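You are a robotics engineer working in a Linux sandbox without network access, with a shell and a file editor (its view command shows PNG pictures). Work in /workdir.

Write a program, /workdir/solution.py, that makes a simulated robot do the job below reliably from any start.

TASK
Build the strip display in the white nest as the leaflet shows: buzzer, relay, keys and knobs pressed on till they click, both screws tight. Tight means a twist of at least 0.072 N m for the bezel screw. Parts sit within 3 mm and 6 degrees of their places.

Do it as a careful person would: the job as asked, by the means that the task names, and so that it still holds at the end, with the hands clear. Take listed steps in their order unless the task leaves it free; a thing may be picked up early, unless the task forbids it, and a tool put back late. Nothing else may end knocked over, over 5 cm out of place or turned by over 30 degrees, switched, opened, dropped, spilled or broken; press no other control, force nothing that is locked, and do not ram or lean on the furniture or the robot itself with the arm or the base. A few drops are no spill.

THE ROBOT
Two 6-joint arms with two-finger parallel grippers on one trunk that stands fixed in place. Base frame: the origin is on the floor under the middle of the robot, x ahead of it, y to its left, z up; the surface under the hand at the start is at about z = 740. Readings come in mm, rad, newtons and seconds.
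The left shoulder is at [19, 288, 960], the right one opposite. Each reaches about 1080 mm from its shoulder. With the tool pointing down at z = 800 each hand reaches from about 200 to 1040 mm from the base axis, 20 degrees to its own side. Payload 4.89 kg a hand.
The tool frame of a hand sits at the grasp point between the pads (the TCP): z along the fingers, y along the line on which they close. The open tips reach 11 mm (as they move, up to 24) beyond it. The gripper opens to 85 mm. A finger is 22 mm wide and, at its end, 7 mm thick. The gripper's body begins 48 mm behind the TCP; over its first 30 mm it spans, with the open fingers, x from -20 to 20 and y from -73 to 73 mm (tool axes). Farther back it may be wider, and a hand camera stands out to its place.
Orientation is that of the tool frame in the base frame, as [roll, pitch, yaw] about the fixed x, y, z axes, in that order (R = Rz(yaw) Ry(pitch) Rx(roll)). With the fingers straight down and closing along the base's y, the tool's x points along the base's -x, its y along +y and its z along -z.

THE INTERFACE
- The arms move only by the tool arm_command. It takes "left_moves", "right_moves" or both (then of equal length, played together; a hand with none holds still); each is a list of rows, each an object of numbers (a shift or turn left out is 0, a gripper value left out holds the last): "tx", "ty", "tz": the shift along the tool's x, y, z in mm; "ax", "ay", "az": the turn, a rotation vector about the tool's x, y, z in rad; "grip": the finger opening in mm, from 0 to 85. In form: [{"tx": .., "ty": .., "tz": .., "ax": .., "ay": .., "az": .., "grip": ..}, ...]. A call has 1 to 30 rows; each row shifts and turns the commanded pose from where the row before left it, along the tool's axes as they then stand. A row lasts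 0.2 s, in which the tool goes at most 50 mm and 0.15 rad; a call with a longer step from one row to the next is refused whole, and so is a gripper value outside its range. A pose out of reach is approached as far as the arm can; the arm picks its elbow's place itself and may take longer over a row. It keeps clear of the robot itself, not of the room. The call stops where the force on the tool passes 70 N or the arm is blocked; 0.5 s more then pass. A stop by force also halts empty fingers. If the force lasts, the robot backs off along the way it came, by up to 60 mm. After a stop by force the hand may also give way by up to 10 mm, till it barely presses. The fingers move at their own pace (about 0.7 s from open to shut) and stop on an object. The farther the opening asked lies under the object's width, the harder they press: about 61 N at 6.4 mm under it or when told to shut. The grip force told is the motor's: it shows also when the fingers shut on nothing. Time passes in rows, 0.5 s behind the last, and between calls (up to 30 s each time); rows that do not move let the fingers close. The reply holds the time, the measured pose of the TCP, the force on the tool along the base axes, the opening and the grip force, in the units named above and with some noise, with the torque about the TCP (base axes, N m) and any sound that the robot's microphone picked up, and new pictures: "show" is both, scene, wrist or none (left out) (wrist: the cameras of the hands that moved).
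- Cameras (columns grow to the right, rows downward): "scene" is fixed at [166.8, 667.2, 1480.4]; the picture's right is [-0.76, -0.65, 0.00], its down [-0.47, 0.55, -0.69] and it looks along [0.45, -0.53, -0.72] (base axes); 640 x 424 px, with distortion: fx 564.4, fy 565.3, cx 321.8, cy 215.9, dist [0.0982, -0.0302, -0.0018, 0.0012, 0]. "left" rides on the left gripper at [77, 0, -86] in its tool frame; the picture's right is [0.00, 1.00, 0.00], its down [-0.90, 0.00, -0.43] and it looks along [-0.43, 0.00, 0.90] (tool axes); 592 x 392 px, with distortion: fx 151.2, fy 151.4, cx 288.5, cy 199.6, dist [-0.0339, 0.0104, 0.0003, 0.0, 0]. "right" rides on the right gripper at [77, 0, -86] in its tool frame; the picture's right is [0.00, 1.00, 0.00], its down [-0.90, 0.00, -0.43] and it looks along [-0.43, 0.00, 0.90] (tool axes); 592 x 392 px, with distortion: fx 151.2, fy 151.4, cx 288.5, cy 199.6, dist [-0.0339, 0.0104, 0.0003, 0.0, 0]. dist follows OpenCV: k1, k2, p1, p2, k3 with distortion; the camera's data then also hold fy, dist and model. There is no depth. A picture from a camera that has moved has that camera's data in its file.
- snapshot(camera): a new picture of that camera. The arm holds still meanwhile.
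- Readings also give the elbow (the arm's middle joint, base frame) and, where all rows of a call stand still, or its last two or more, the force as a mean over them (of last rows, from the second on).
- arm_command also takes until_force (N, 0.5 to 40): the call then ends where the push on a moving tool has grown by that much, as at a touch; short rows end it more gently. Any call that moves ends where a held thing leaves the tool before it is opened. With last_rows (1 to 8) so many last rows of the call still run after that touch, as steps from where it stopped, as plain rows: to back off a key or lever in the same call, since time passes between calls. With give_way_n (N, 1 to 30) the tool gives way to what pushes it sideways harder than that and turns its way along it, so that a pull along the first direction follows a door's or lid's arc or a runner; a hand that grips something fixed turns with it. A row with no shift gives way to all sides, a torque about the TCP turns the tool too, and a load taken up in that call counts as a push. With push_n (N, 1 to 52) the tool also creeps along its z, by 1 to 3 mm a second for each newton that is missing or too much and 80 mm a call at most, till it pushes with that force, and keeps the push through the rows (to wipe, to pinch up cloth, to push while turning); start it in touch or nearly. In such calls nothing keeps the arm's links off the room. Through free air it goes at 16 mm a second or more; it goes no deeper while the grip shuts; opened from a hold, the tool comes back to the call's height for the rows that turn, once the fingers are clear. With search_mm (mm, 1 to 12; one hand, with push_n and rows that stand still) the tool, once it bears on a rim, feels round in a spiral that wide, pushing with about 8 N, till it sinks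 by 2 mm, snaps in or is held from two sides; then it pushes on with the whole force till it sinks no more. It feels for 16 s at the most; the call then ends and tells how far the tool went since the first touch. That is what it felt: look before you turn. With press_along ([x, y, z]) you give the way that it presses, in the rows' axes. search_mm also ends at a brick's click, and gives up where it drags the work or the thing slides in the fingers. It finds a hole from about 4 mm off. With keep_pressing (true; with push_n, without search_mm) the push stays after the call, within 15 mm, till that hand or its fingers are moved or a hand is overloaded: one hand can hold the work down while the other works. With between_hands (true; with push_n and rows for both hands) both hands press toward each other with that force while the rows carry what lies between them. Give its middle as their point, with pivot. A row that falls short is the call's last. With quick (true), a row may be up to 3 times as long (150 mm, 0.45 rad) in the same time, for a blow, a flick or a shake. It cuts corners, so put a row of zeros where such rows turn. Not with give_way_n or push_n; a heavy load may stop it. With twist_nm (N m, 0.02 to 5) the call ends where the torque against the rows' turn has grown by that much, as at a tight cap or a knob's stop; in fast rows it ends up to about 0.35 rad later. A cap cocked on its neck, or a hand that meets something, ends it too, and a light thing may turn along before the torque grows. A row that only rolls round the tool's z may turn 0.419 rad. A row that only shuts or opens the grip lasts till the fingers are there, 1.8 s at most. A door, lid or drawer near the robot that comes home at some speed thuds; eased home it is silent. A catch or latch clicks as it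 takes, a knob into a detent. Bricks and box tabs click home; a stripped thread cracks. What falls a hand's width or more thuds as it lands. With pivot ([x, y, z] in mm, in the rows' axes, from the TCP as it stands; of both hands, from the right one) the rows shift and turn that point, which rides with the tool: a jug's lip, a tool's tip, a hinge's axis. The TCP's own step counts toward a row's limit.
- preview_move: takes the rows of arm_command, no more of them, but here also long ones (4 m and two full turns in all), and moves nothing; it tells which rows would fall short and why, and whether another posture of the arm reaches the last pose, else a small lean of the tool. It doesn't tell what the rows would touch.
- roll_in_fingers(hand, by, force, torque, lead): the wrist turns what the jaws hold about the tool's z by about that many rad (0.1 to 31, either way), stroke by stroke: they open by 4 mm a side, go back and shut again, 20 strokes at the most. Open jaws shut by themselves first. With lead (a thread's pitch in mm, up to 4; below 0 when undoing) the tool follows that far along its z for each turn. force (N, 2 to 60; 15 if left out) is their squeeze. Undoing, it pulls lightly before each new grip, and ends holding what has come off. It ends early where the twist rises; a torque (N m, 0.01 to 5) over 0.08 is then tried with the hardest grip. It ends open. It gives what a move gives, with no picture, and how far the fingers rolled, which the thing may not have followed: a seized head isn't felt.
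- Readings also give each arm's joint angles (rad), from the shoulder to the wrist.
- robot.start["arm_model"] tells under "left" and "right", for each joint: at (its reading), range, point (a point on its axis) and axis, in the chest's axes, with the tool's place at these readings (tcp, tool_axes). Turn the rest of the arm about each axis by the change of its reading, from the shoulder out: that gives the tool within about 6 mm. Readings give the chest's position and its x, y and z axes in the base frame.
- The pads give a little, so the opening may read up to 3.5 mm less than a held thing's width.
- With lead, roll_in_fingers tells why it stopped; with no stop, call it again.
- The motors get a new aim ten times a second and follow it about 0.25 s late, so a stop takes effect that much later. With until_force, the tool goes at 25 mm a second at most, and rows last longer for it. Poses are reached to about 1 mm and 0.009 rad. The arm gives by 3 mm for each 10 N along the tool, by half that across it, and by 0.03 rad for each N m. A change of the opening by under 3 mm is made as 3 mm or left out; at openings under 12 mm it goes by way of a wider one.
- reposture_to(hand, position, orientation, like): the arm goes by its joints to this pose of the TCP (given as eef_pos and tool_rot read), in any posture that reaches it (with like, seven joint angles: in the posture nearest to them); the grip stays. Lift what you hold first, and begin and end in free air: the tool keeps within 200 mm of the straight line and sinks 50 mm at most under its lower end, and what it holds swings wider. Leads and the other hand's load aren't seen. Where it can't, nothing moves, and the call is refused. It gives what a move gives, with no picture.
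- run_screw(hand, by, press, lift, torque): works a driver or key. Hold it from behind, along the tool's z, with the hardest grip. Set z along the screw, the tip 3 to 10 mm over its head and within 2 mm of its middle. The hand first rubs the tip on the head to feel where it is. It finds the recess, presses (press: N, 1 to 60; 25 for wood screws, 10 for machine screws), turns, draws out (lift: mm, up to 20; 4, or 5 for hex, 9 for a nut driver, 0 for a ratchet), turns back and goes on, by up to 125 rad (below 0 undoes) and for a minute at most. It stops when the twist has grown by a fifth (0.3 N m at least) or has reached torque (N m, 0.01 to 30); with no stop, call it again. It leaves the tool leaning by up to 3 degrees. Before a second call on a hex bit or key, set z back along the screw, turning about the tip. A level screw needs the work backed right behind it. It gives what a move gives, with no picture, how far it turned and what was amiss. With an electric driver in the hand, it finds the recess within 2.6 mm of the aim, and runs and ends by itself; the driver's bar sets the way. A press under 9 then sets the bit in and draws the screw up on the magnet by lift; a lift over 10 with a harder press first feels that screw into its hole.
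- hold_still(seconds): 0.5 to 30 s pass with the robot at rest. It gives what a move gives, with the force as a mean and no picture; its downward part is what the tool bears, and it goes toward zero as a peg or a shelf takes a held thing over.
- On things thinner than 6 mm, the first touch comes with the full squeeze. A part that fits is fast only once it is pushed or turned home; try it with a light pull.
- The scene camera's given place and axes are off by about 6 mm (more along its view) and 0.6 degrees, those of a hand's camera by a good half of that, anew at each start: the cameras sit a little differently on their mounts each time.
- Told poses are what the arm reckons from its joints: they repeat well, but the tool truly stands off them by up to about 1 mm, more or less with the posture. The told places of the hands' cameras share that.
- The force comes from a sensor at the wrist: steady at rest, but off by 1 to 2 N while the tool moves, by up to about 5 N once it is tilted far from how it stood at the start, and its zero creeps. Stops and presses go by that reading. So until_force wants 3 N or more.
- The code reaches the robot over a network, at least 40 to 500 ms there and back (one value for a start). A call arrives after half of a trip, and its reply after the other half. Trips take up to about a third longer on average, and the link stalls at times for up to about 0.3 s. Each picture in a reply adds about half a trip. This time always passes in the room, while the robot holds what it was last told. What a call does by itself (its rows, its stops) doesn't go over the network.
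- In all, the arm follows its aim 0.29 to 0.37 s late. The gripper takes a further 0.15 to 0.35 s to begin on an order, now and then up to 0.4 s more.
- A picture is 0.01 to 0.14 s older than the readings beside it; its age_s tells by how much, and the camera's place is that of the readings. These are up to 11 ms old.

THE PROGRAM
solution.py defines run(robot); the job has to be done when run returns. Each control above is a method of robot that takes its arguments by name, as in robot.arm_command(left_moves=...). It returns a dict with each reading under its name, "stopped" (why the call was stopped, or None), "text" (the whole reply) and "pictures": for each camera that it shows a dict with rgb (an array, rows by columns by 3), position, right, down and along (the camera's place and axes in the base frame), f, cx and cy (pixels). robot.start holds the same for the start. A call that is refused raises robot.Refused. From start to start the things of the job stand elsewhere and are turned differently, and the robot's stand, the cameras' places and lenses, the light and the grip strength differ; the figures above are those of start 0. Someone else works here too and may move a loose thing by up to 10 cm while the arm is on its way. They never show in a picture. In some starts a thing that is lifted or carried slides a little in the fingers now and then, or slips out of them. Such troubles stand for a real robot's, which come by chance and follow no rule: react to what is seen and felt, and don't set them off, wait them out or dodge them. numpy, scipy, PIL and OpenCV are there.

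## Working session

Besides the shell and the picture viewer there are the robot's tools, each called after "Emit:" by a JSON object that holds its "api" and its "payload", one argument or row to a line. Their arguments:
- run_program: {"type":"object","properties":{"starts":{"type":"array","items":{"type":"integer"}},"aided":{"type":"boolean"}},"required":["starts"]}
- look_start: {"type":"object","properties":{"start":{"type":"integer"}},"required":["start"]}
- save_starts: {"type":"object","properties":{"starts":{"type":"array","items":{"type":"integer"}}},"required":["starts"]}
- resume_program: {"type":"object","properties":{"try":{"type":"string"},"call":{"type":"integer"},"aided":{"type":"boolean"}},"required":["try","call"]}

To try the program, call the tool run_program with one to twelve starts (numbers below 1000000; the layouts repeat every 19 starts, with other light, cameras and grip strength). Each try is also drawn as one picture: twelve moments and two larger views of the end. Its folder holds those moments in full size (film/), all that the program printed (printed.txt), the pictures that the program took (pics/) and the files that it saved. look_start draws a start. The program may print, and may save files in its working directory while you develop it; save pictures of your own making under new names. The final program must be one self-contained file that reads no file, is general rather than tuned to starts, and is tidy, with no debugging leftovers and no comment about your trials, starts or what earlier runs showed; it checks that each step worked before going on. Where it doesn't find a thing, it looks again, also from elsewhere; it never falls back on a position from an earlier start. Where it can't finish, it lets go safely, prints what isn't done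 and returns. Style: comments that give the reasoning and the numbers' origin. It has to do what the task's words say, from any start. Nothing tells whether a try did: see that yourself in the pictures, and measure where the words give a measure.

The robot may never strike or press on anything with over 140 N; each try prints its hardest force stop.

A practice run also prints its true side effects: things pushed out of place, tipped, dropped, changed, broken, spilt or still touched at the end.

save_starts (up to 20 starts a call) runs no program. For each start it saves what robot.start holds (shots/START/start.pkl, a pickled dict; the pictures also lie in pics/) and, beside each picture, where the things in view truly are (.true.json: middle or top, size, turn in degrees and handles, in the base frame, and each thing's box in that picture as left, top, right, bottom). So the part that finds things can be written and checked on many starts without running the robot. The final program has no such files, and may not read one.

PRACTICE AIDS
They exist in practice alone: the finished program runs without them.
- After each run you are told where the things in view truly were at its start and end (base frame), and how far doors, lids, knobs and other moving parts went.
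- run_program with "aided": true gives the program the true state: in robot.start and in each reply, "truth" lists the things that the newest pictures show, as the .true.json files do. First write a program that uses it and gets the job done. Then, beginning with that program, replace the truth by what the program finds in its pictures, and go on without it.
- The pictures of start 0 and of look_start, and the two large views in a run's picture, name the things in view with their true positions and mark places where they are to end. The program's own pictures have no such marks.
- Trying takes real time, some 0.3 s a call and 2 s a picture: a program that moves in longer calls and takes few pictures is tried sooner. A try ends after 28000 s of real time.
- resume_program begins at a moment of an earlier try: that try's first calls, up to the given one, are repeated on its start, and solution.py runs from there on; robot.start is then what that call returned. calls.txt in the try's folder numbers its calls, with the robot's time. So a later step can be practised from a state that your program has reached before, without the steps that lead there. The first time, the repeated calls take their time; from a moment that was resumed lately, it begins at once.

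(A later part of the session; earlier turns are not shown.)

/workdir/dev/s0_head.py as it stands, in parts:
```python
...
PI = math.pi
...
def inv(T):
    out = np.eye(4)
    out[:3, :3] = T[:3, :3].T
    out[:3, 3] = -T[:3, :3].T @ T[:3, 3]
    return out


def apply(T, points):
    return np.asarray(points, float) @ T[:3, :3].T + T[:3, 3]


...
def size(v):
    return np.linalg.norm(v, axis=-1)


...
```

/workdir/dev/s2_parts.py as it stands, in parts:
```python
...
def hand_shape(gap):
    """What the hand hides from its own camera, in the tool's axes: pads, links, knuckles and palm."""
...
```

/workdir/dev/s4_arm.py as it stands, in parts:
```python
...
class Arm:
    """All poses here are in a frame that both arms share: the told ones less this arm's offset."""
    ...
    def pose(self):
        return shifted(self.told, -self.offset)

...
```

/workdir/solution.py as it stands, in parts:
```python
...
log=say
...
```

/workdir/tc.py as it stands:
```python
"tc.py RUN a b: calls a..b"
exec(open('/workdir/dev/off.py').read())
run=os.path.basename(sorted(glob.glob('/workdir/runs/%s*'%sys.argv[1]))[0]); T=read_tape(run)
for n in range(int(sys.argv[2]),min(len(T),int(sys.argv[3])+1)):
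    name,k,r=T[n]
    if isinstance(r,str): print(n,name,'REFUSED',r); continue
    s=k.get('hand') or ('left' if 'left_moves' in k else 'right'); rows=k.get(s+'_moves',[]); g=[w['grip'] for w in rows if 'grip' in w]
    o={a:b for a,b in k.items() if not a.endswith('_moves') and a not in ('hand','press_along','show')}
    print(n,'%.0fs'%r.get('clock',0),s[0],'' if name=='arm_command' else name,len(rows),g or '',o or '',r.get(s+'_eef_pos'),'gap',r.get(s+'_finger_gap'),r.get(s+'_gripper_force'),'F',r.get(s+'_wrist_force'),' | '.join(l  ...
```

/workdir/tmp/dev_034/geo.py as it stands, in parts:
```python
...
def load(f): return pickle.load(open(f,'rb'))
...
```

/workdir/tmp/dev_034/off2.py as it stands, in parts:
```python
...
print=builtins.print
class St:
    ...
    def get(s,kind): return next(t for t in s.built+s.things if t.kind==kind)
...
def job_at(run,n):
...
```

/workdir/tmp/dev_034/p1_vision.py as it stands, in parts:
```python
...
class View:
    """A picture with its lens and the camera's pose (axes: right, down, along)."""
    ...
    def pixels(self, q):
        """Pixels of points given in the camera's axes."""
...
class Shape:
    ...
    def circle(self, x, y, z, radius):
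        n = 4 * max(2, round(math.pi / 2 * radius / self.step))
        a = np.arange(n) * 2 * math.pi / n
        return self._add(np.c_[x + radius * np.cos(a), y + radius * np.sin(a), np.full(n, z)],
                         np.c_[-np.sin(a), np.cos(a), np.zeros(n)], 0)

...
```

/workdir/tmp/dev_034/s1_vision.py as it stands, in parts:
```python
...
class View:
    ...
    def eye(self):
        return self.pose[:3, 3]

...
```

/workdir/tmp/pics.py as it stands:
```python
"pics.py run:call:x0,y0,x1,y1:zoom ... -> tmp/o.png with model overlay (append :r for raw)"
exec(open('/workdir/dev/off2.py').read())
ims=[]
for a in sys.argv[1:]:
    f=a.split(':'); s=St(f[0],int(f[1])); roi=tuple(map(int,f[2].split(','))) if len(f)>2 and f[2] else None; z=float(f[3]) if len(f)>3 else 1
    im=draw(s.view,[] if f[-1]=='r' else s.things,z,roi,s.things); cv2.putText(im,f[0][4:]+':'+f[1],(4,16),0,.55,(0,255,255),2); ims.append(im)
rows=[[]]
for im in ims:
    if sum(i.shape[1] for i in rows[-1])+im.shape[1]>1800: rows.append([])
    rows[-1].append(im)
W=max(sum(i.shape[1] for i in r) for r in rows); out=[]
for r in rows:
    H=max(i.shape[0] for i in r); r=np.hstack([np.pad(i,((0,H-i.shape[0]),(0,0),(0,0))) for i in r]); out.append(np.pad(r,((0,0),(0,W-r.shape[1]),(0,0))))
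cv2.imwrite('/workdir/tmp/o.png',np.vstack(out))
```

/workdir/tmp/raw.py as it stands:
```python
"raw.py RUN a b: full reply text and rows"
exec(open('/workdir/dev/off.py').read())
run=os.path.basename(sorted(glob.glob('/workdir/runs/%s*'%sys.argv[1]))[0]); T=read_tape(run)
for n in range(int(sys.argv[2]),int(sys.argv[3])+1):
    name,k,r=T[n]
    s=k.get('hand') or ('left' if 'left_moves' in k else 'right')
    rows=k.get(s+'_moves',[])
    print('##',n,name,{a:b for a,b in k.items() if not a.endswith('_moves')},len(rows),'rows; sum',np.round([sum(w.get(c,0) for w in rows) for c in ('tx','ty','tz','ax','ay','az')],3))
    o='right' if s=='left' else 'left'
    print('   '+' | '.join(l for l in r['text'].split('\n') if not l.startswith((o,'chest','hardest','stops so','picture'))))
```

View /workdir/tmp/o.png

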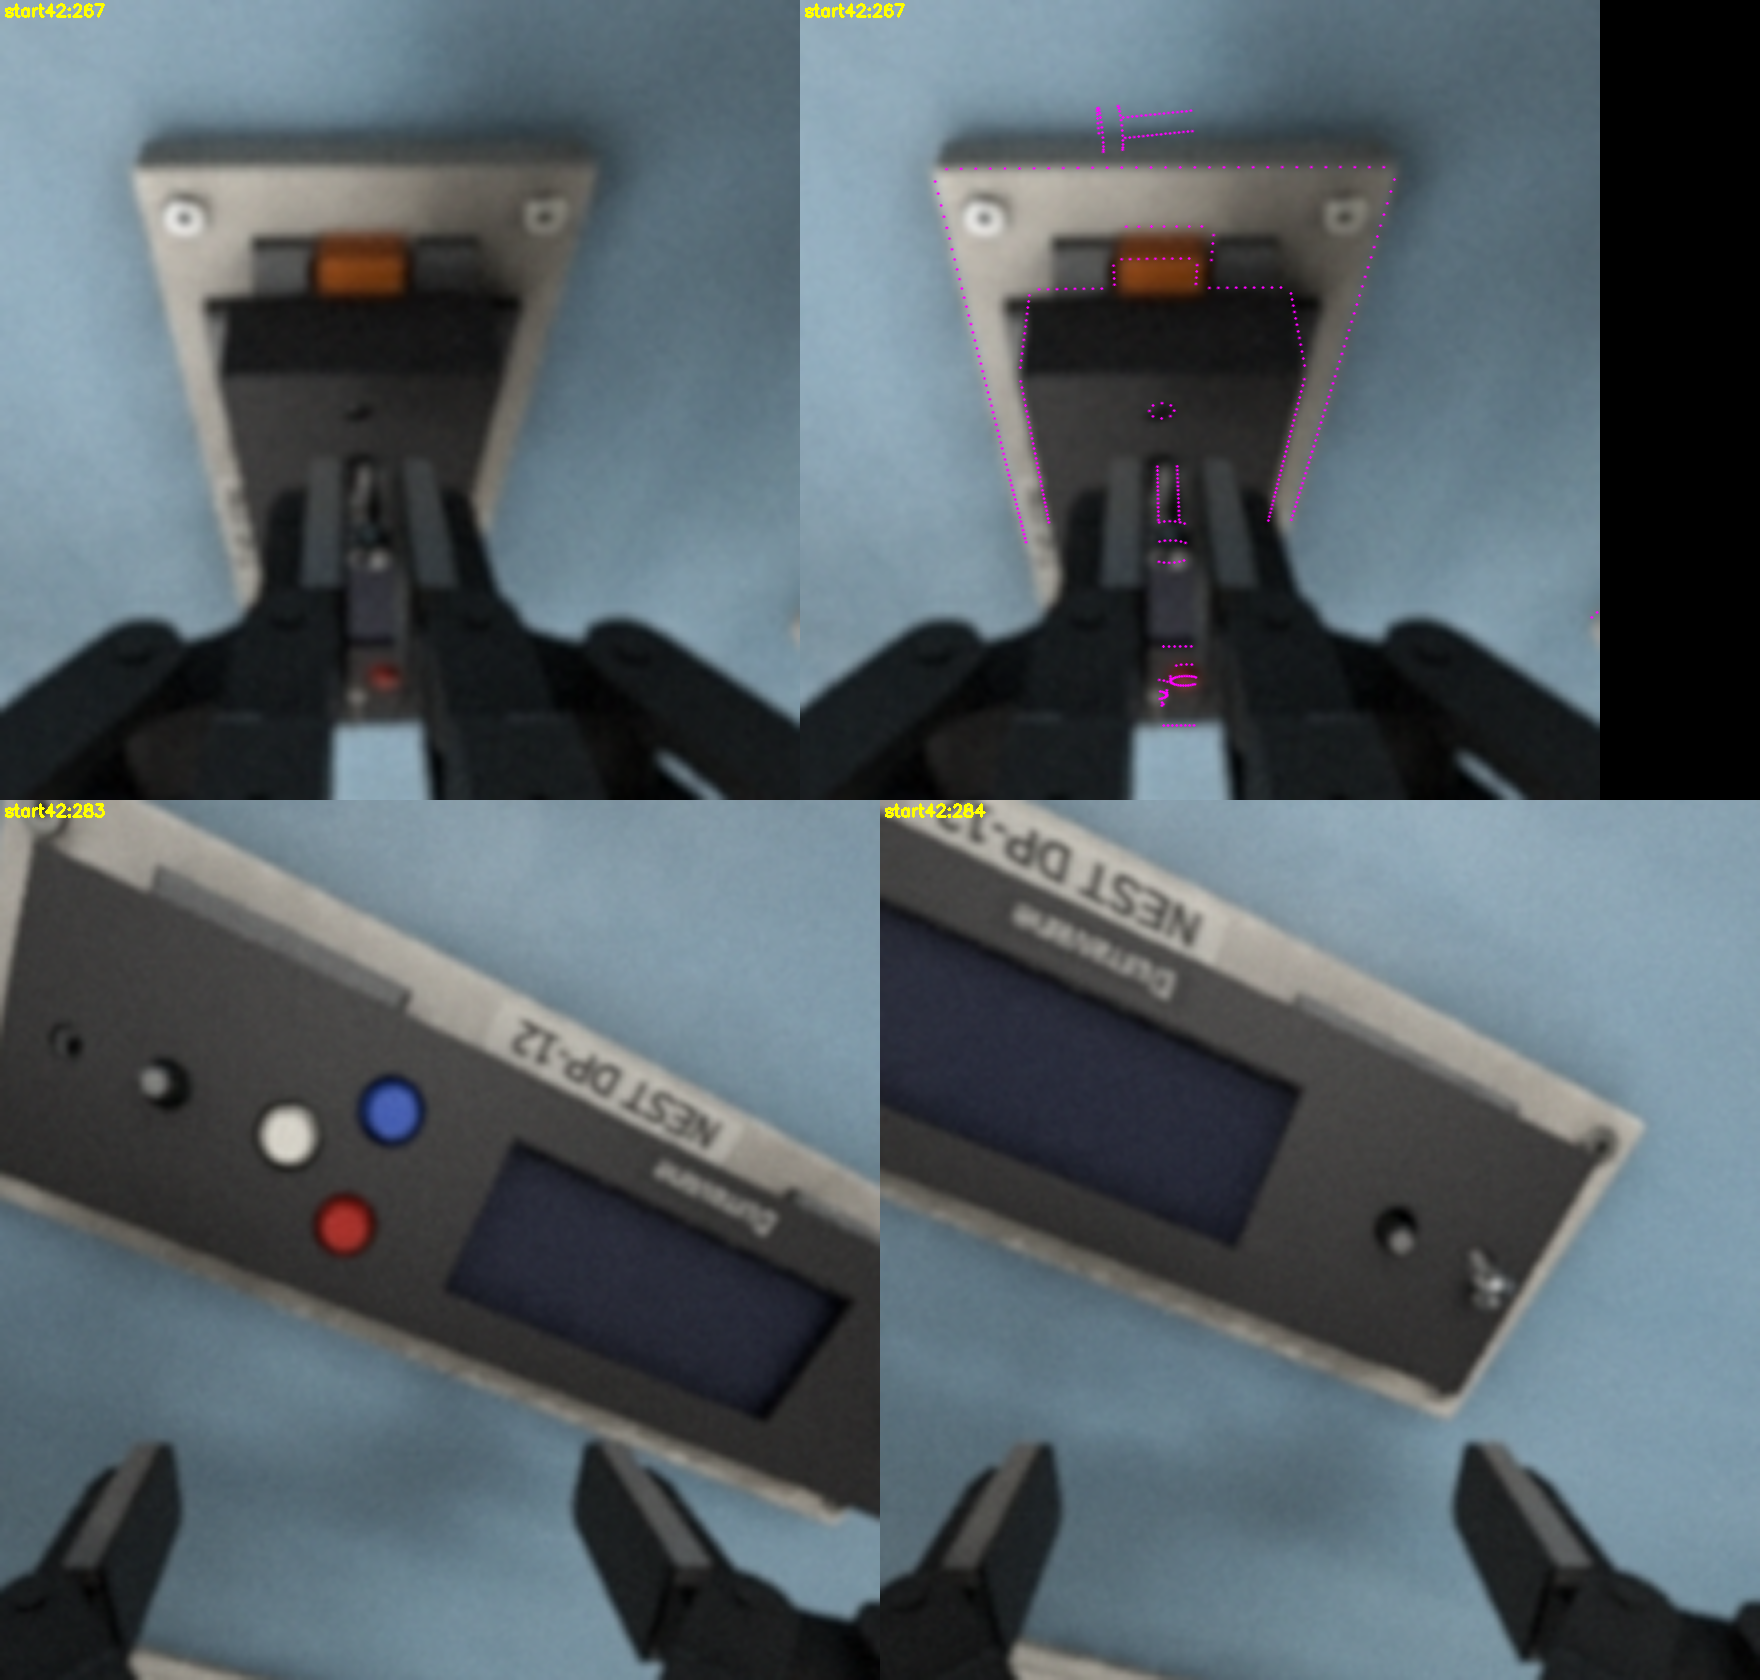

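```bash
cd /workdir && grep -n "passed its limit" runs/035_start41/calls.txt | cut -c1-200;  python3 tc.py 035_start41 211 269 100 | grep -i "limit" | cut -c1-300; echo; ./lg 035_start48 125 134 170 | head -20; python3 tc.py 035_start48 129 134 60 | cut -c1-200; echo; ./lg 035_start31 108 130 170;  python3 tc.py 035_start31 113 124 60 | cut -c1-200
```

```text
#125 work [-0.63 1.27 0.49] 0.0 0.87 406
#127 at [0.1 0.2 2. ] [0.3 0.1 1.1]
#128 push 31 True [-2.6 -0.6 31.1] 802.6 
#132 work [-0.69 1.61 -0.12] -0.5 0.89 652
#132 inspect red key [-0.85 0.04 -0.64] [14.64 -0.33 -0.02] 0.73 130
#132 STEP the blue key at 50, -12 mm from the strip's middle 331.8
#133 Again, since no clear way.
#133 Again, since no clear way.
#133 Again, since no clear way.
#133 Again, since no clear way.
#133 Again, since no clear way.
#133 Again, since no clear way.
#133 Again, since no clear way.
#133 Again, since no clear way.
#133 Again, since no clear way.
#133 Again, since no clear way.
#133 Stopped, since it went wrong ten times. Not done: the blue key at 50, -12 mm from the strip's middle, and the 12 steps after it.
129 326s l  4  {'until_force': 5} [596.8, -49.4, 803.3] gap 10.7 43.1 F [1.1, -0.8, 1.0] stopped in row 2 (left hand): the force on the tool changed 
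130 327s l  1 [21.0]  [595.7, -48.8, 803.1] gap 20.3 0.0 F [0.0, -0.2, 0.0] 
131 330s l  12 [85.0]  [635.5, -73.6, 834.9] gap 84.7 0.1 F [0.0, 0.2, -0.2] 
132 332s l  4   [638.8, 57.2, 836.8] gap 84.7 0.0 F [0.1, -0.7, -0.4] 
133 335s l  7   [560.1, 208.8, 1047.2] gap 84.7 0.1 F [-0.2, -0.1, -0.4] 
134 340s l  13   [328.4, 698.0, 1105.4] gap 84.7 0.1 F [0.1, -0.1, 0.1] 

#109 at [0.31 0.08 6.7 ] [ 0.4 -0.1 0.2]
#110 push 10 True [ 0.8 -0.3 0.4] 803.2 it sank and bears again, or is held from two sides; the comm
#110 searched [ 1.13 -0.19 0.5 ]
#113 work [-1.11 -0.43 0.16] 1.9 0.93 551
#113 inspect red key [ 0.3 0.04 -0.36] [-2.37 4.15 0.01] 0.75 118
#113 STEP the blue key at 50, -12 mm from the strip's middle 302.0
#114 find blue key (([486.64, -54.95, 745.5 ]), ([-0.83, -0.56, -0. ])) 0.9
#115 bore 0.62 71.11512264429143 True
#115 plan blue key ('left', 0.0, (5.7))
#116 take blue key [0.35 0.46] 0.79
#118 Again, since the fingers met something beside the blue key.
#119 find blue key (([486.46, -55.22, 745.5 ]), ([-0.83, -0.56, -0. ])) 0.9
#120 bore 0.63 71.71480120087165 True
#120 plan blue key ('left', 0.0, (6.9))
#121 take blue key [0.51 0.27] 0.77
#124 table 4.173670391043288 True [ 0.9 0.2 -1.4]
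#124 Again, since the fingers met something beside the blue key.
113 302s l  4   [641.3, 25.1, 836.8] gap 85.3 0.0 F [0.4, -0.1, -1.1] 
114 305s l  4   [530.4, -42.7, 800.8] gap 85.3 0.1 F [0.2, 0.2, -1.4] 
115 307s l  7   [505.0, -47.3, 778.5] gap 85.3 0.2 F [-0.1, -0.4, -0.8] 
116 312s l  16 [22.0]  [494.1, -51.9, 784.0] gap 22.4 0.1 F [0.2, -0.2, -1.1] 
117 313s l  1   [493.2, -50.9, 781.7] gap 22.4 0.1 F [0.5, -0.7, -1.7] 
118 315s l  6  {'until_force': 6} [493.3, -51.0, 772.5] gap 22.4 0.2 F [1.2, -1.0, -0.8] stopped in row 6 (left hand): the force on the tool changed 
119 318s l  11 [85.0]  [535.9, -60.8, 801.6] gap 85.3 0.0 F [0.1, 0.5, -0.9] 
120 321s l  9   [504.8, -47.2, 778.8] gap 85.3 0.1 F [-0.7, -0.1, -1.0] 
121 325s l  16 [22.0]  [493.8, -52.2, 784.3] gap 22.4 0.0 F [0.9, -0.4, -1.1] 
122 326s l  1   [494.0, -50.4, 782.7] gap 22.4 0.1 F [0.4, -0.2, -0.1] 
123 328s l  6  {'until_force': 6} [494.5, -51.0, 767.9] gap 22.4 0.0 F [1.0, -1.2, -0.2] 
124 330s l  6  {'until_force': 5} [494.7, -50.5, 767.1] gap 22.4 0.1 F [0.9, 0.2, -1.4] stopped in row 4 (left hand): the force on the tool changed 
```

```bash
cd /workdir && ./lg 035_start51 84 104 170; echo ...; ./lg 035_start51 150 196 170;  python3 tc.py 035_start51 92 97 80 | cut -c1-200; python3 tc.py 035_start51 174 192 80 | cut -c1-200
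```

```text
#86 gap 16.8 17.0 [-0.1 0.4 0.6]
#89 down relay [-0.03 0.42 0.1 ] [ 0.1 -0.2 0.6]
#91 find relay (([319.44, 20.38, 740. ]), ([-0., 0., 1.])) 1.0
#91 top relay 0.02
#91 plan relay ('left', 0.0, (5.7))
#92 take relay [-0.16 -0.34] 1.0
#95 gap 12.8 13 [-0.3 0.3 0.4]
#97 Again, since the relay has left the fingers.
#99 stray [417.18 -54.98 755. ] 0.07416605907792992
#101 find relay (([321.19, 43.24, 740. ]), ([ 0., -0., 1.])) 1.0
#101 top relay 0.04
#101 plan relay ('left', 0.0, (6.2))
#102 take relay [-0.65 -0.69] 0.98
...
#150 work [-0.96 1.35 -0.51] 1.3 0.88 664
#150 inspect red key [ 0.18 0.51 -0.21] [33.49 -5.36 -0.26] 0.89 128
#150 STEP the blue key at 50, -12 mm from the strip's middle 432.2
#151 find blue key (([506.65, -21.27, 745.5 ]), ([-0.77, 0.64, -0. ])) 0.96
#152 bore 0.18 97.5825461173614 False
#154 bore 0.7 129.064940707525 True
#154 plan blue key None
#154 plan blue key ('right', 4, (6.5))
#155 take blue key [-0.76 0.18] 0.94
#158 gap 10.9 11.0 [ 0.1 -0.6 0.4]
#161 down blue key [0.17 0.71 0.02] [-0.1 -0.2 1.5]
#163 find blue key (([541.86, 88.79, 745.5 ]), ([-0.01, 1. , 0. ])) 0.83
#164 bore -0.09 71.4171574809069 True
#165 bore 0.58 72.7506577409689 True
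#165 plan blue key ('right', 0.0, (2.1))
#166 take blue key [-0.54 0.07] 0.79
#169 table -0.026345510879991707 True [-1.4 0.9 4.1]
#171 gap 10.9 11.0 [-1.2 1.5 3.4]
#174 down blue key [0.11 0.02 1.11] [ 0.5 -0.5 0.6]
#176 find blue key (([539.49, 179.97, 740. ]), ([ 0., -0., 1.])) 0.69
#176 top blue key -0.01
#176 plan blue key ('right', 0.7, (5.0))
#177 take blue key [-0.1 0.62] 0.83
#180 gap 10.9 11 [0. 0.3 0.9]
#182 Again, since the blue key has left the fingers.
#185 stray [491.32 -9.2 754.99] 0.4386051690918941
#185 stray [497.15 -13.37 747.31] [-0.71 0.71 0. ]
#185 plan blue key ('left', 4, (8.0))
#186 take blue key [-2.95 -1.4 ] 0.39
#187 take blue key [0.17 2.28] 0.32
#190 gap 4.1 11.0 [-0.3 0.1 -0.1]
#191 Again, since the fingers didn't shut on the blue key.
#193 stray [491.32 -9.2 754.99] 0.43924726352687377
#193 stray [496.2 -12.15 748.72] [-0.71 0.71 0. ]
#193 plan blue key None
#193 Again, since the blue key can't be gripped where it is.
#195 stray [491.32 -9.2 754.99] 0.43784481918186363
#195 stray [497.09 -13.39 747.24] [-0.71 0.71 0. ]
#195 plan blue key None
#195 Again, since the blue key can't be gripped where it is.
92 290s l  17 [23.0]  [318.2, 19.7, 786.3] gap 23.6 0.1 F [0.5, 0.5, -0.1] 
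93 291s l  1   [318.5, 18.8, 784.5] gap 23.6 0.0 F [0.5, -0.3, 0.1] 
94 294s l  8  {'until_force': 6} [318.8, 18.6, 766.1] gap 23.6 0.1 F [-0.4, 0.3, 0.4] 
95 295s l  1 [6.0]  [318.9, 18.6, 766.3] gap 12.8 45.8 F [-0.3, 0.3, 0.4] 
96 297s l  2   [318.6, 18.8, 782.5] gap 12.8 46.0 F [0.2, -0.1, -0.1] 
97 298s l  9   [358.7, 21.6, 815.6] gap 5.3 0.0 F [0.0, 0.3, 0.3] stopped in row 5 (left hand): the held thing left the tool; the commanded pose i
174 512s r  15  {'until_force': 6.0} [540.0, 161.8, 772.3] gap 10.9 41.6 F [0.5, -0.5, 0.6] stopped in row 15 (right hand): the force on the tool changed by as much as was 
175 514s r  1 [22.0]  [540.0, 161.9, 772.3] gap 22.4 0.0 F [0.5, -0.4, -0.2] 
176 517s r  9 [85.0]  [538.0, 240.5, 804.8] gap 85.2 0.1 F [0.0, -0.3, 0.2] 
177 520s r  7 [21.0]  [537.8, 176.0, 798.1] gap 21.2 0.0 F [0.4, 0.9, 0.2] 
178 522s r  1   [537.7, 176.9, 795.8] gap 21.2 0.0 F [0.1, -0.3, 0.5] 
179 524s r  8  {'until_force': 6} [537.6, 177.0, 778.4] gap 21.2 0.1 F [0.0, 0.0, 0.9] 
180 527s r  1 [4.0]  [537.6, 177.0, 778.5] gap 10.9 39.5 F [0.0, 0.3, 0.9] 
181 528s r  2   [537.5, 176.9, 794.0] gap 10.9 39.3 F [0.0, 0.0, -0.8] 
182 531s r  12   [493.1, 89.9, 851.3] gap 3.6 0.0 F [-0.1, -0.1, 0.5] stopped in row 6 (right hand): the held thing left the tool; the commanded pose 
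183 536s r  19   [330.4, -700.6, 1098.9] gap 3.6 0.0 F [0.0, 0.6, 0.2] 
184 541s l  21   [378.5, -81.1, 820.4] gap 85.2 0.0 F [0.1, 0.3, -0.5] 
185 543s l  4   [376.5, 29.3, 822.6] gap 85.2 0.0 F [-0.4, -0.7, -0.4] 
186 550s l  18 [21.0]  [507.8, -24.7, 786.5] gap 21.2 0.1 F [-0.5, -0.1, 0.0] 
187 552s l  6   [504.9, -26.6, 787.1] gap 21.2 0.0 F [-0.9, -0.2, 0.5] 
188 554s l  1   [505.6, -24.2, 785.1] gap 21.2 0.2 F [-0.1, -0.1, 0.5] 
189 556s l  8  {'until_force': 6} [505.3, -24.8, 767.8] gap 21.2 0.0 F [-0.4, 0.1, 0.1] 
190 558s l  1 [4.0]  [505.2, -24.7, 767.8] gap 4.1 0.1 F [-0.3, 0.1, -0.1] 
191 560s l  1 [21.0]  [505.3, -24.8, 767.8] gap 21.2 0.0 F [-0.3, -0.1, 0.0] 
192 565s l  21 [85.0]  [377.1, -80.5, 822.7] gap 84.8 0.0 F [0.0, 0.4, 0.6] 
```

```bash
cd /workdir && rm -f tmp/o.png; python3 tmp/pics.py 035_start31:114:180,60,420,300:3.5 035_start31:115:180,60,420,300:3.5 035_start31:116:180,60,420,300:3.5 035_start31:121:180,60,420,300:3.5; ./lg 035_start31 125 180 130 | grep -v "bore\|top" | head -50
```

```text
#162 find blue key (([486.54, -54.82, 745.5 ]), ([-0.83, -0.56, -0. ])) 0.92
#163 plan blue key ('left', 0.0, (8.5))
#164 take blue key [0.64 0.45] 0.82
#167 table 3.573663500089083 True [ 0.4 -1.3 0.1]
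#167 Again, since the fingers met something beside the blue key.
#168 find blue key (([486.68, -55.13, 745.5 ]), ([-0.83, -0.56, -0. ])) 0.9
#169 plan blue key ('left', 0.0, (8.7))
#170 take blue key [0.25 0.08] 0.79
#172 Again, since the fingers met something beside the blue key.
```

View /workdir/tmp/o.png

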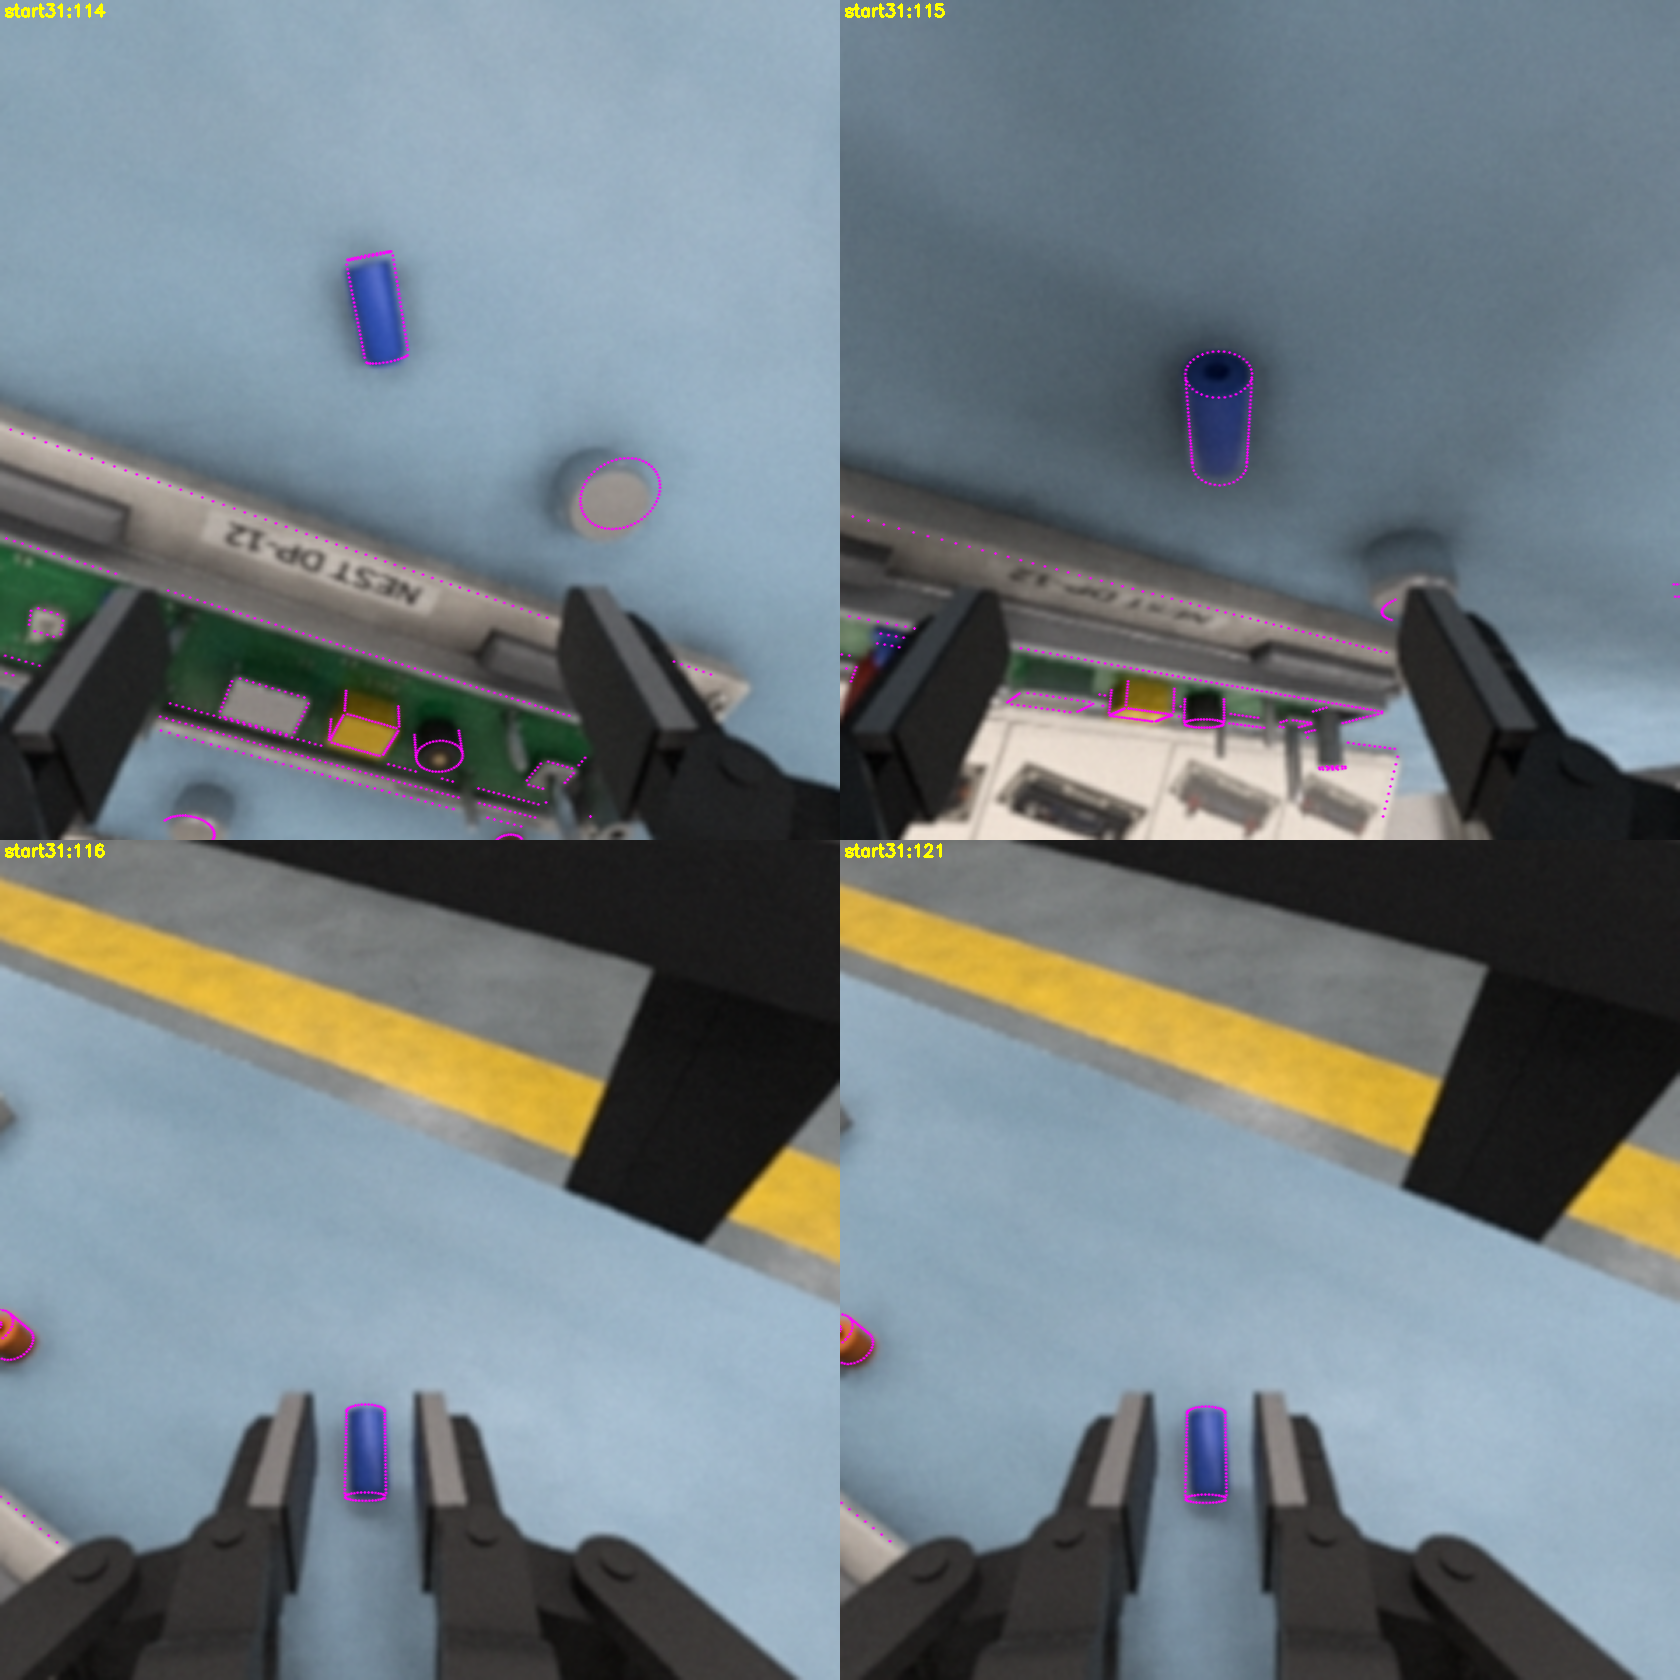

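```bash
cd /workdir && cat > tmp/t1.py <<'E'
exec(open('/workdir/dev/off2.py').read())
np.set_printoptions(precision=1,suppress=True)
for n in (118,124,167,172,213,218,260,266,308,313):
    J,s=job_at('035_start31',n); a=J.arm; T=inv(a.pose)
    b,h=s.get('board'),s.get('housing')
    pts={'shaft':apply(b.pose,(-92,0,34)),'boss':apply(h.pose,(-112,0,30.8)),'pinA':apply(h.pose,(-70,-15,28)),'pinB':apply(h.pose,(-70,15,28))}
    print(n,a.side,a.pose[:3,3],a.force,a.moment,{k:apply(T,p) for k,p in pts.items()})
print(hand_shape(22).boxes)
E
python3 tmp/t1.py; python3 tmp/raw.py 035_start31 117 118;python3 tmp/raw.py 035_start31 123 124
```

```text
118 left [493.  -51.1 772.2] [ 1.2 -1.  -0.8] [ 0.   0.2 -0.1] {'shaft': array([ -55.4,   27.6, -117.1]), 'boss': array([ -71.8,   43.7, -119.6]), 'pinA': array([-53.3,  17.2, -88.7]), 'pinB': array([ -67.6,    0.5, -109.1])}
124 left [494.4 -50.6 766.8] [ 0.9  0.2 -1.4] [-0.1  0.2 -0. ] {'shaft': array([ -50.8,   28.8, -118.5]), 'boss': array([ -67.1,   45.1, -120.8]), 'pinA': array([-48.6,  18.3, -90.3]), 'pinB': array([ -63.2,    1.8, -110.6])}
167 left [493.8 -51.  766.2] [ 0.4 -1.3  0.1] [ 0.1  0.1 -0.1] {'shaft': array([ -50.8,   28.7, -119.4]), 'boss': array([ -67.1,   44.9, -121.8]), 'pinA': array([-48.6,  18.2, -91.2]), 'pinB': array([ -63.1,    1.6, -111.5])}
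172 left [492.7 -52.3 770.5] [ 1.1 -2.8  1.7] [ 0.2  0.  -0.3] {'shaft': array([ -54.3,   28.2, -118.9]), 'boss': array([ -70.7,   44.5, -121.5]), 'pinA': array([-52.3,  17.9, -90.5]), 'pinB': array([ -66.8,    1.2, -110.8])}
213 left [492.6 -51.3 772.6] [ 0.3 -0.9 -0.8] [-0.   0.1 -0.1] {'shaft': array([ -55.3,   27.1, -117.6]), 'boss': array([ -71.7,   43.2, -120.3]), 'pinA': array([-53.4,  16.8, -89.2]), 'pinB': array([ -67.7,    0. , -109.6])}
218 left [492.9 -51.3 772.5] [ 0.9 -1.2 -0.5] [ 0.   0.1 -0.1] {'shaft': array([ -55.4,   27.4, -117.3]), 'boss': array([ -71.8,   43.6, -119.9]), 'pinA': array([-53.4,  17.1, -88.9]), 'pinB': array([ -67.7,    0.3, -109.3])}
260 right [494.1 -51.2 770.7] [-1.2 -5.5  2.1] [ 0.5 -0.3 -0.5] {'shaft': array([ -53.1,   28.7, -117.4]), 'boss': array([ -69.4,   45. , -119.9]), 'pinA': array([-51.2,  18.3, -89.1]), 'pinB': array([ -65.6,    1.7, -109.5])}
266 left [492.6 -51.5 772. ] [ 0.  -1.3  0.9] [ 0.1  0.  -0.1] {'shaft': array([ -55.3,   27.1, -117.8]), 'boss': array([ -71.7,   43.3, -120.5]), 'pinA': array([-53.3,  16.9, -89.5]), 'pinB': array([ -67.7,    0.1, -109.7])}
308 right [492.9 -50.9 771.9] [-2.7 -4.2  3. ] [ 0.5 -0.5 -0.3] {'shaft': array([ -55.7,   26. , -117.3]), 'boss': array([ -72.2,   42.1, -119.9]), 'pinA': array([-53.5,  15.9, -88.9]), 'pinB': array([ -67.8,   -1. , -109. ])}
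313 right [492.5 -50.8 771.6] [-3.5 -5.2  4.7] [ 0.6 -0.6 -0.3] {'shaft': array([ -55.4,   27.1, -117.4]), 'boss': array([ -71.8,   43.3, -119.9]), 'pinA': array([-53.3,  16.8, -89.1]), 'pinB': array([ -67.8,    0.1, -109.4])}
[[-10.5, -18.0, -14.469999999999999, 10.5, -11.0, 23.53], [-7.5, -24.0, -21.47, 7.5, -16.0, -1.4699999999999989], [-19.0, -25.0, -31.47, 19.0, -11.0, -14.469999999999999], [-13.5, -41.0, -38.47, 13.5, -21.0, -17.47], [-19.0, -60.400000000000006, -80, 19.0, -20.000000000000004, -33.47], [-10.5, 11.0, -14.469999999999999, 10.5, 18.0, 23.53], [-7.5, 16.0, -21.47, 7.5, 24.0, -1.4699999999999989], [-19.0, 11.0, -31.47, 19.0, 25.0, -14.469999999999999], [-13.5, 21.0, -38.47, 13.5, 41.0, -17.47], [-19.0, 20.000000000000004, -80, 19.0, 60.400000000000006, -33.47], [-25.0, -35.0, -100, 25.0, 35.0, -56]]
## 117 arm_command {} 1 rows; sum [-1.93  1.51  0.73  0.04  0.   -0.02]
   clock: 312.9 | left_eef_pos: [493.2, -50.9, 781.7] | left_tool_rot: [3.136, -0.958, -2.545] | left_wrist_force: [0.5, -0.7, -1.7] | left_moment: [-0.04, 0.23, -0.09] | left_finger_gap: 22.4 | left_gripper_force: 0.1 | left_joint angles: [0.349, 0.834, 0.0, 1.461, 1.599, 0.848, 0.672] | left_elbow: [353.8, 305.9, 1245.1] | left joints allow a turn about the tool's z of: [3.665, -2.269]
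## 118 arm_command {'until_force': 6} 6 rows; sum [-12.29  -0.     8.6    0.     0.     0.  ]
   clock: 314.8 | left_eef_pos: [493.3, -51.0, 772.5] | left_tool_rot: [3.136, -0.955, -2.545] | left_wrist_force: [1.2, -1.0, -0.8] | left_moment: [0.01, 0.2, -0.13] | left_finger_gap: 22.4 | left_gripper_force: 0.2 | left_joint angles: [0.351, 0.848, 0.0, 1.463, 1.616, 0.85, 0.674] | left_elbow: [357.2, 303.8, 1240.8] | left joints allow a turn about the tool's z of: [3.665, -2.269] | stopped in row 6 (left hand): the force on the tool changed by as much as was asked; the commanded pose now lies on the row's line, as far along as the tool got
## 123 arm_command {'until_force': 6} 6 rows; sum [-12.29  -0.     8.6    0.     0.     0.  ]
   clock: 328.4 | left_eef_pos: [494.5, -51.0, 767.9] | left_tool_rot: [-3.14, -0.955, -2.555] | left_wrist_force: [1.0, -1.2, -0.2] | left_moment: [0.0, 0.14, -0.15] | left_finger_gap: 22.4 | left_gripper_force: 0.0 | left_joint angles: [0.351, 0.859, 0.0, 1.457, 1.62, 0.852, 0.667] | left_elbow: [359.8, 303.1, 1238.0] | left joints allow a turn about the tool's z of: [3.665, -2.269]
## 124 arm_command {'until_force': 5} 6 rows; sum [-5.32 -0.    3.73  0.    0.    0.  ]
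   clock: 330.0 | left_eef_pos: [494.7, -50.5, 767.1] | left_tool_rot: [-3.142, -0.948, -2.557] | left_wrist_force: [0.9, 0.2, -1.4] | left_moment: [-0.12, 0.23, -0.01] | left_finger_gap: 22.4 | left_gripper_force: 0.1 | left_joint angles: [0.351, 0.859, 0.0, 1.459, 1.625, 0.859, 0.668] | left_elbow: [359.1, 302.8, 1237.9] | left joints allow a turn about the tool's z of: [3.665, -2.269] | stopped in row 4 (left hand): the force on the tool changed by as much as was asked; the commanded pose now lies on the row's line, as far along as the tool got
```

```bash
cd /workdir && cat > tmp/t2.py <<'E'
exec(open('/workdir/dev/off2.py').read())
ims=[]
for n in (0,3,5,12):
    S=pickle.load(open('/workdir/shots/%d/start.pkl'%n,'rb'))
    class Rb: start=S
    for side in ('left','right'):
        a=Arm(Rb,side); p=S['pictures']['scene']
        C=np.eye(4); C[:3,:3]=np.array([p['right'],p['down'],p['along']]).T; C[:3,3]=p['position']
        v=View(p,a,a.told,85); 
        def pr(P): return v.pixels(apply(inv(C)@a.pose,P))
        c=pr([(0,0,-90)])[0]
        if not(40<c[0]<600 and 40<c[1]<380): continue
        d=size(apply(a.pose,(0,0,-90))-C[:3,3]); r=int(170*v.focal[0]/d); z=420/(2*r)
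        im=np.pad(v.rgb[...,::-1].astype(np.uint8),((300,300),(300,300),(0,0)))
        x0,y0=int(c[0])-r,int(c[1])-r
        im=cv2.resize(im[y0+300:y0+300+2*r,x0+300:x0+300+2*r],(420,420),interpolation=cv2.INTER_CUBIC); im=np.clip(255*(im/255.)**0.6,0,255).astype(np.uint8)
        for zz,rr,col in ((-117,58,(0,255,255)),(-100,44,(255,0,255)),(-180,55,(255,0,255))):
            t=np.linspace(0,2*PI,40)
            for q in (pr(np.c_[rr*np.cos(t),rr*np.sin(t),0*t+zz])-(x0,y0))*z: cv2.circle(im,(int(q[0]),int(q[1])),1,col,-1)
        ims.append(im); print(n,side,a.hand_length,d)
cv2.imwrite('/workdir/tmp/o.png',np.hstack(ims[:4]))
E
rm -f tmp/o.png; python3 tmp/t2.py
```

```text
3 right 242.0841382124285 684.5983886525731
5 left 242.00565094166373 713.0532653316276
5 right 242.08249769196476 1154.2682274921683
```

View /workdir/tmp/o.png

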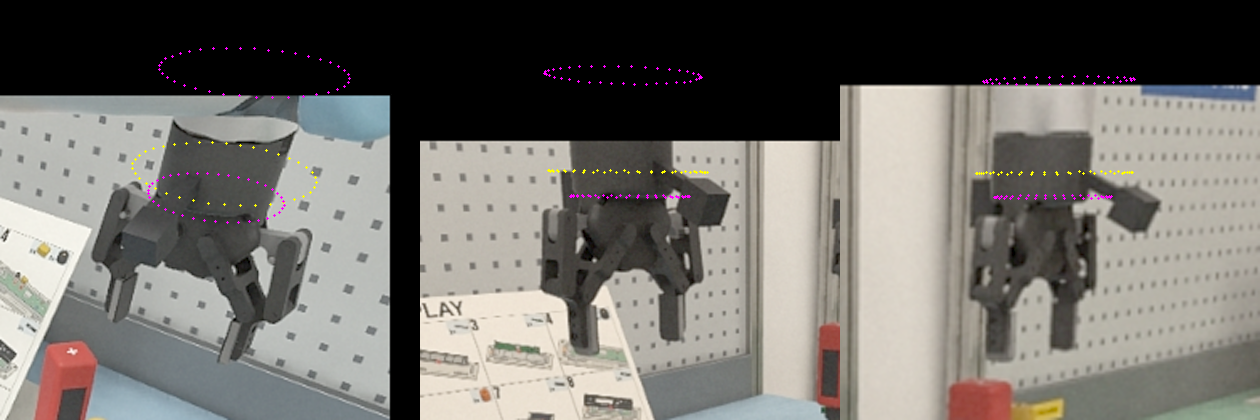

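```bash
cd /workdir && cat > tmp/t1.py <<'E'
exec(open('/workdir/dev/off2.py').read())
np.set_printoptions(precision=2,suppress=True)
for n in (118,124,167,172,213,218,260,266,308,313):
    J,s=job_at('035_start31',n); a=J.arm; T=inv(a.pose)
    k=n-2 if n in (124,167) else n-1
    F0=np.mean([job_at('035_start31',m)[0].arm.force for m in (k,k-1)],0); M0=np.mean([job_at('035_start31',m)[0].arm.moment for m in (k,k-1)],0)
    dF,dM=a.force-F0,a.moment-M0; R=a.pose[:3,:3]
    f,m=dF@R,dM@R
    r0=np.cross(f,m)/(f@f)*1000
    print(n,a.side,'F tool',f,'M tool',m,'foot of line',r0.round(), 'at x=-50',(r0+f*(-50-r0[0])/f[0]).round())
E
python3 tmp/t1.py
```

```text
118 left F tool [ 0.26 -0.93 -0.67] M tool [-0.1  -0.03  0.01] foot of line [-23.  44. -70.] at x=-50 [-50. 140.  -1.]
124 left F tool [-0.93  0.28  0.07] M tool [0.06 0.12 0.01] foot of line [  -7.   14. -140.] at x=-50 [ -50.   27. -137.]
167 left F tool [ 1.16 -0.33  0.33] M tool [-0.04 -0.15  0.  ] foot of line [  30.  -10. -118.] at x=-50 [ -50.   13. -141.]
172 left F tool [ 2.18 -2.28 -0.19] M tool [-0.24 -0.19  0.06] foot of line [-17.  -8. -97.] at x=-50 [-50.  26. -95.]
213 left F tool [-0.28  0.03  0.47] M tool [ 0.    0.03 -0.01] foot of line [-42.  -6. -25.] at x=-50 [-50.  -5. -11.]
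218 left F tool [ 0.6  -0.93 -0.02] M tool [-0.1  -0.09  0.02] foot of line [ -19.   -9. -122.] at x=-50 [ -50.   40. -121.]
260 right F tool [-1.25 -0.9   0.66] M tool [-0.09  0.17  0.03] foot of line [ -48.   -8. -102.] at x=-50 [ -50.  -10. -101.]
266 left F tool [ 1.86 -0.07 -0.23] M tool [-0.01 -0.18 -0.03] foot of line [-11.  16. -94.] at x=-50 [-50.  17. -90.]
308 right F tool [0.23 0.79 0.59] M tool [ 0.11 -0.03 -0.02] foot of line [  2.  70. -95.] at x=-50 [ -50. -106. -227.]
313 right F tool [2.47 0.02 0.37] M tool [ 0.04 -0.22 -0.03] foot of line [ 13.  13. -88.] at x=-50 [-50.  12. -98.]
```

```bash
cd /workdir && python3 tc.py 035_start41 1 304 400 | grep -i "limit\|168" | cut -c1-420; python3 - <<'E'
import glob,re
import numpy as np
rows=[]
for f in sorted(glob.glob('/workdir/runs/03[2-9]*/log.txt')):
    L=[re.sub(' +',' ',l.strip()) for l in open(f) if '   see' not in l]
    w=[(float(L[i].split()[-2]),int(L[i].split()[-1]),L[i].split()[0],L[i+1].split()[2]) for i in range(len(L)-1) if ' work ' in L[i] and '[' in L[i] and 'inspect' in L[i+1]]
    print(f.split('/')[3],sorted(w)[:3])
E
```

```text
51 168s l  2   [570.9, 195.1, 783.8] gap 16.1 33.4 F [0.1, 0.1, -0.8] 
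168 503s l  10   [529.6, -284.1, 794.0] gap 85.2 0.0 F [0.2, 0.2, 0.8] 
231 697s r  5  {'push_n': 10, 'search_mm': 3} [563.7, -26.8, 794.7] gap 10.8 29.1 F [-0.4, -1.3, 2.8] the right tool went since the first touch: [-1.3, 1.6, -2.7] | stopped in row 5 (right hand): the force on the tool passed its limit at 168 N (the readings are from after the stop); the commanded pose is now the measured one
032_start1 [(0.8, 525, '#234', 'spacer'), (0.8, 541, '#198', 'white'), (0.82, 589, '#124', 'red')]
032_start13 [(0.8, 581, '#147', 'red'), (0.82, 534, '#261', 'spacer'), (0.87, 532, '#247', 'spacer')]
032_start2 [(0.81, 652, '#123', 'red'), (0.83, 695, '#87', 'relay'), (0.84, 636, '#159', 'blue')]
032_start6 [(0.73, 660, '#129', 'red'), (0.74, 642, '#168', 'blue'), (0.77, 606, '#229', 'spacer')]
033_start0 [(0.79, 674, '#126', 'red'), (0.81, 698, '#90', 'relay'), (0.84, 649, '#162', 'blue')]
034_start21 [(0.77, 694, '#91', 'relay'), (0.81, 709, '#72', 'buzzer'), (0.84, 600, '#228', 'spacer')]
034_start22 [(0.88, 597, '#238', 'spacer'), (0.9, 609, '#214', 'spacer'), (0.91, 591, '#250', 'spacer')]
034_start23 [(0.89, 593, '#201', 'spacer'), (0.9, 599, '#189', 'spacer'), (0.97, 597, '#177', 'white')]
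034_start24 [(0.74, 515, '#231', 'spacer'), (0.74, 575, '#129', 'red'), (0.75, 516, '#219', 'spacer')]
034_start26 [(0.79, 601, '#121', 'red'), (0.82, 633, '#94', 'relay'), (0.84, 561, '#173', 'white')]
034_start28 [(0.79, 696, '#93', 'relay'), (0.82, 710, '#72', 'buzzer'), (0.91, 408, '#425', 'knob')]
034_start29 []
034_start32 [(0.55, 691, '#112', 'relay'), (0.94, 708, '#81', 'buzzer')]
035_start30 [(0.74, 551, '#198', 'white'), (0.76, 592, '#135', 'red'), (0.77, 534, '#234', 'spacer')]
035_start31 [(0.9, 612, '#74', 'buzzer'), (0.93, 551, '#113', 'red'), (0.93, 587, '#88', 'relay')]
035_start33 [(0.89, 414, '#375', 'knob'), (0.89, 441, '#302', 'screw'), (0.92, 615, '#205', 'spacer')]
035_start41 [(0.48, 624, '#195', 'white'), (0.94, 638, '#167', 'blue'), (0.98, 696, '#93', 'relay')]
035_start42 [(0.73, 606, '#207', 'spacer'), (0.74, 630, '#157', 'blue'), (0.74, 645, '#121', 'red')]
035_start43 [(0.86, 598, '#234', 'spacer'), (0.86, 664, '#131', 'red'), (0.87, 604, '#222', 'spacer')]
035_start48 [(0.87, 696, '#91', 'relay'), (0.89, 652, '#132', 'red'), (0.91, 709, '#72', 'buzzer')]
035_start51 [(0.87, 692, '#114', 'relay'), (0.88, 664, '#150', 'red'), (0.89, 709, '#81', 'buzzer')]
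```

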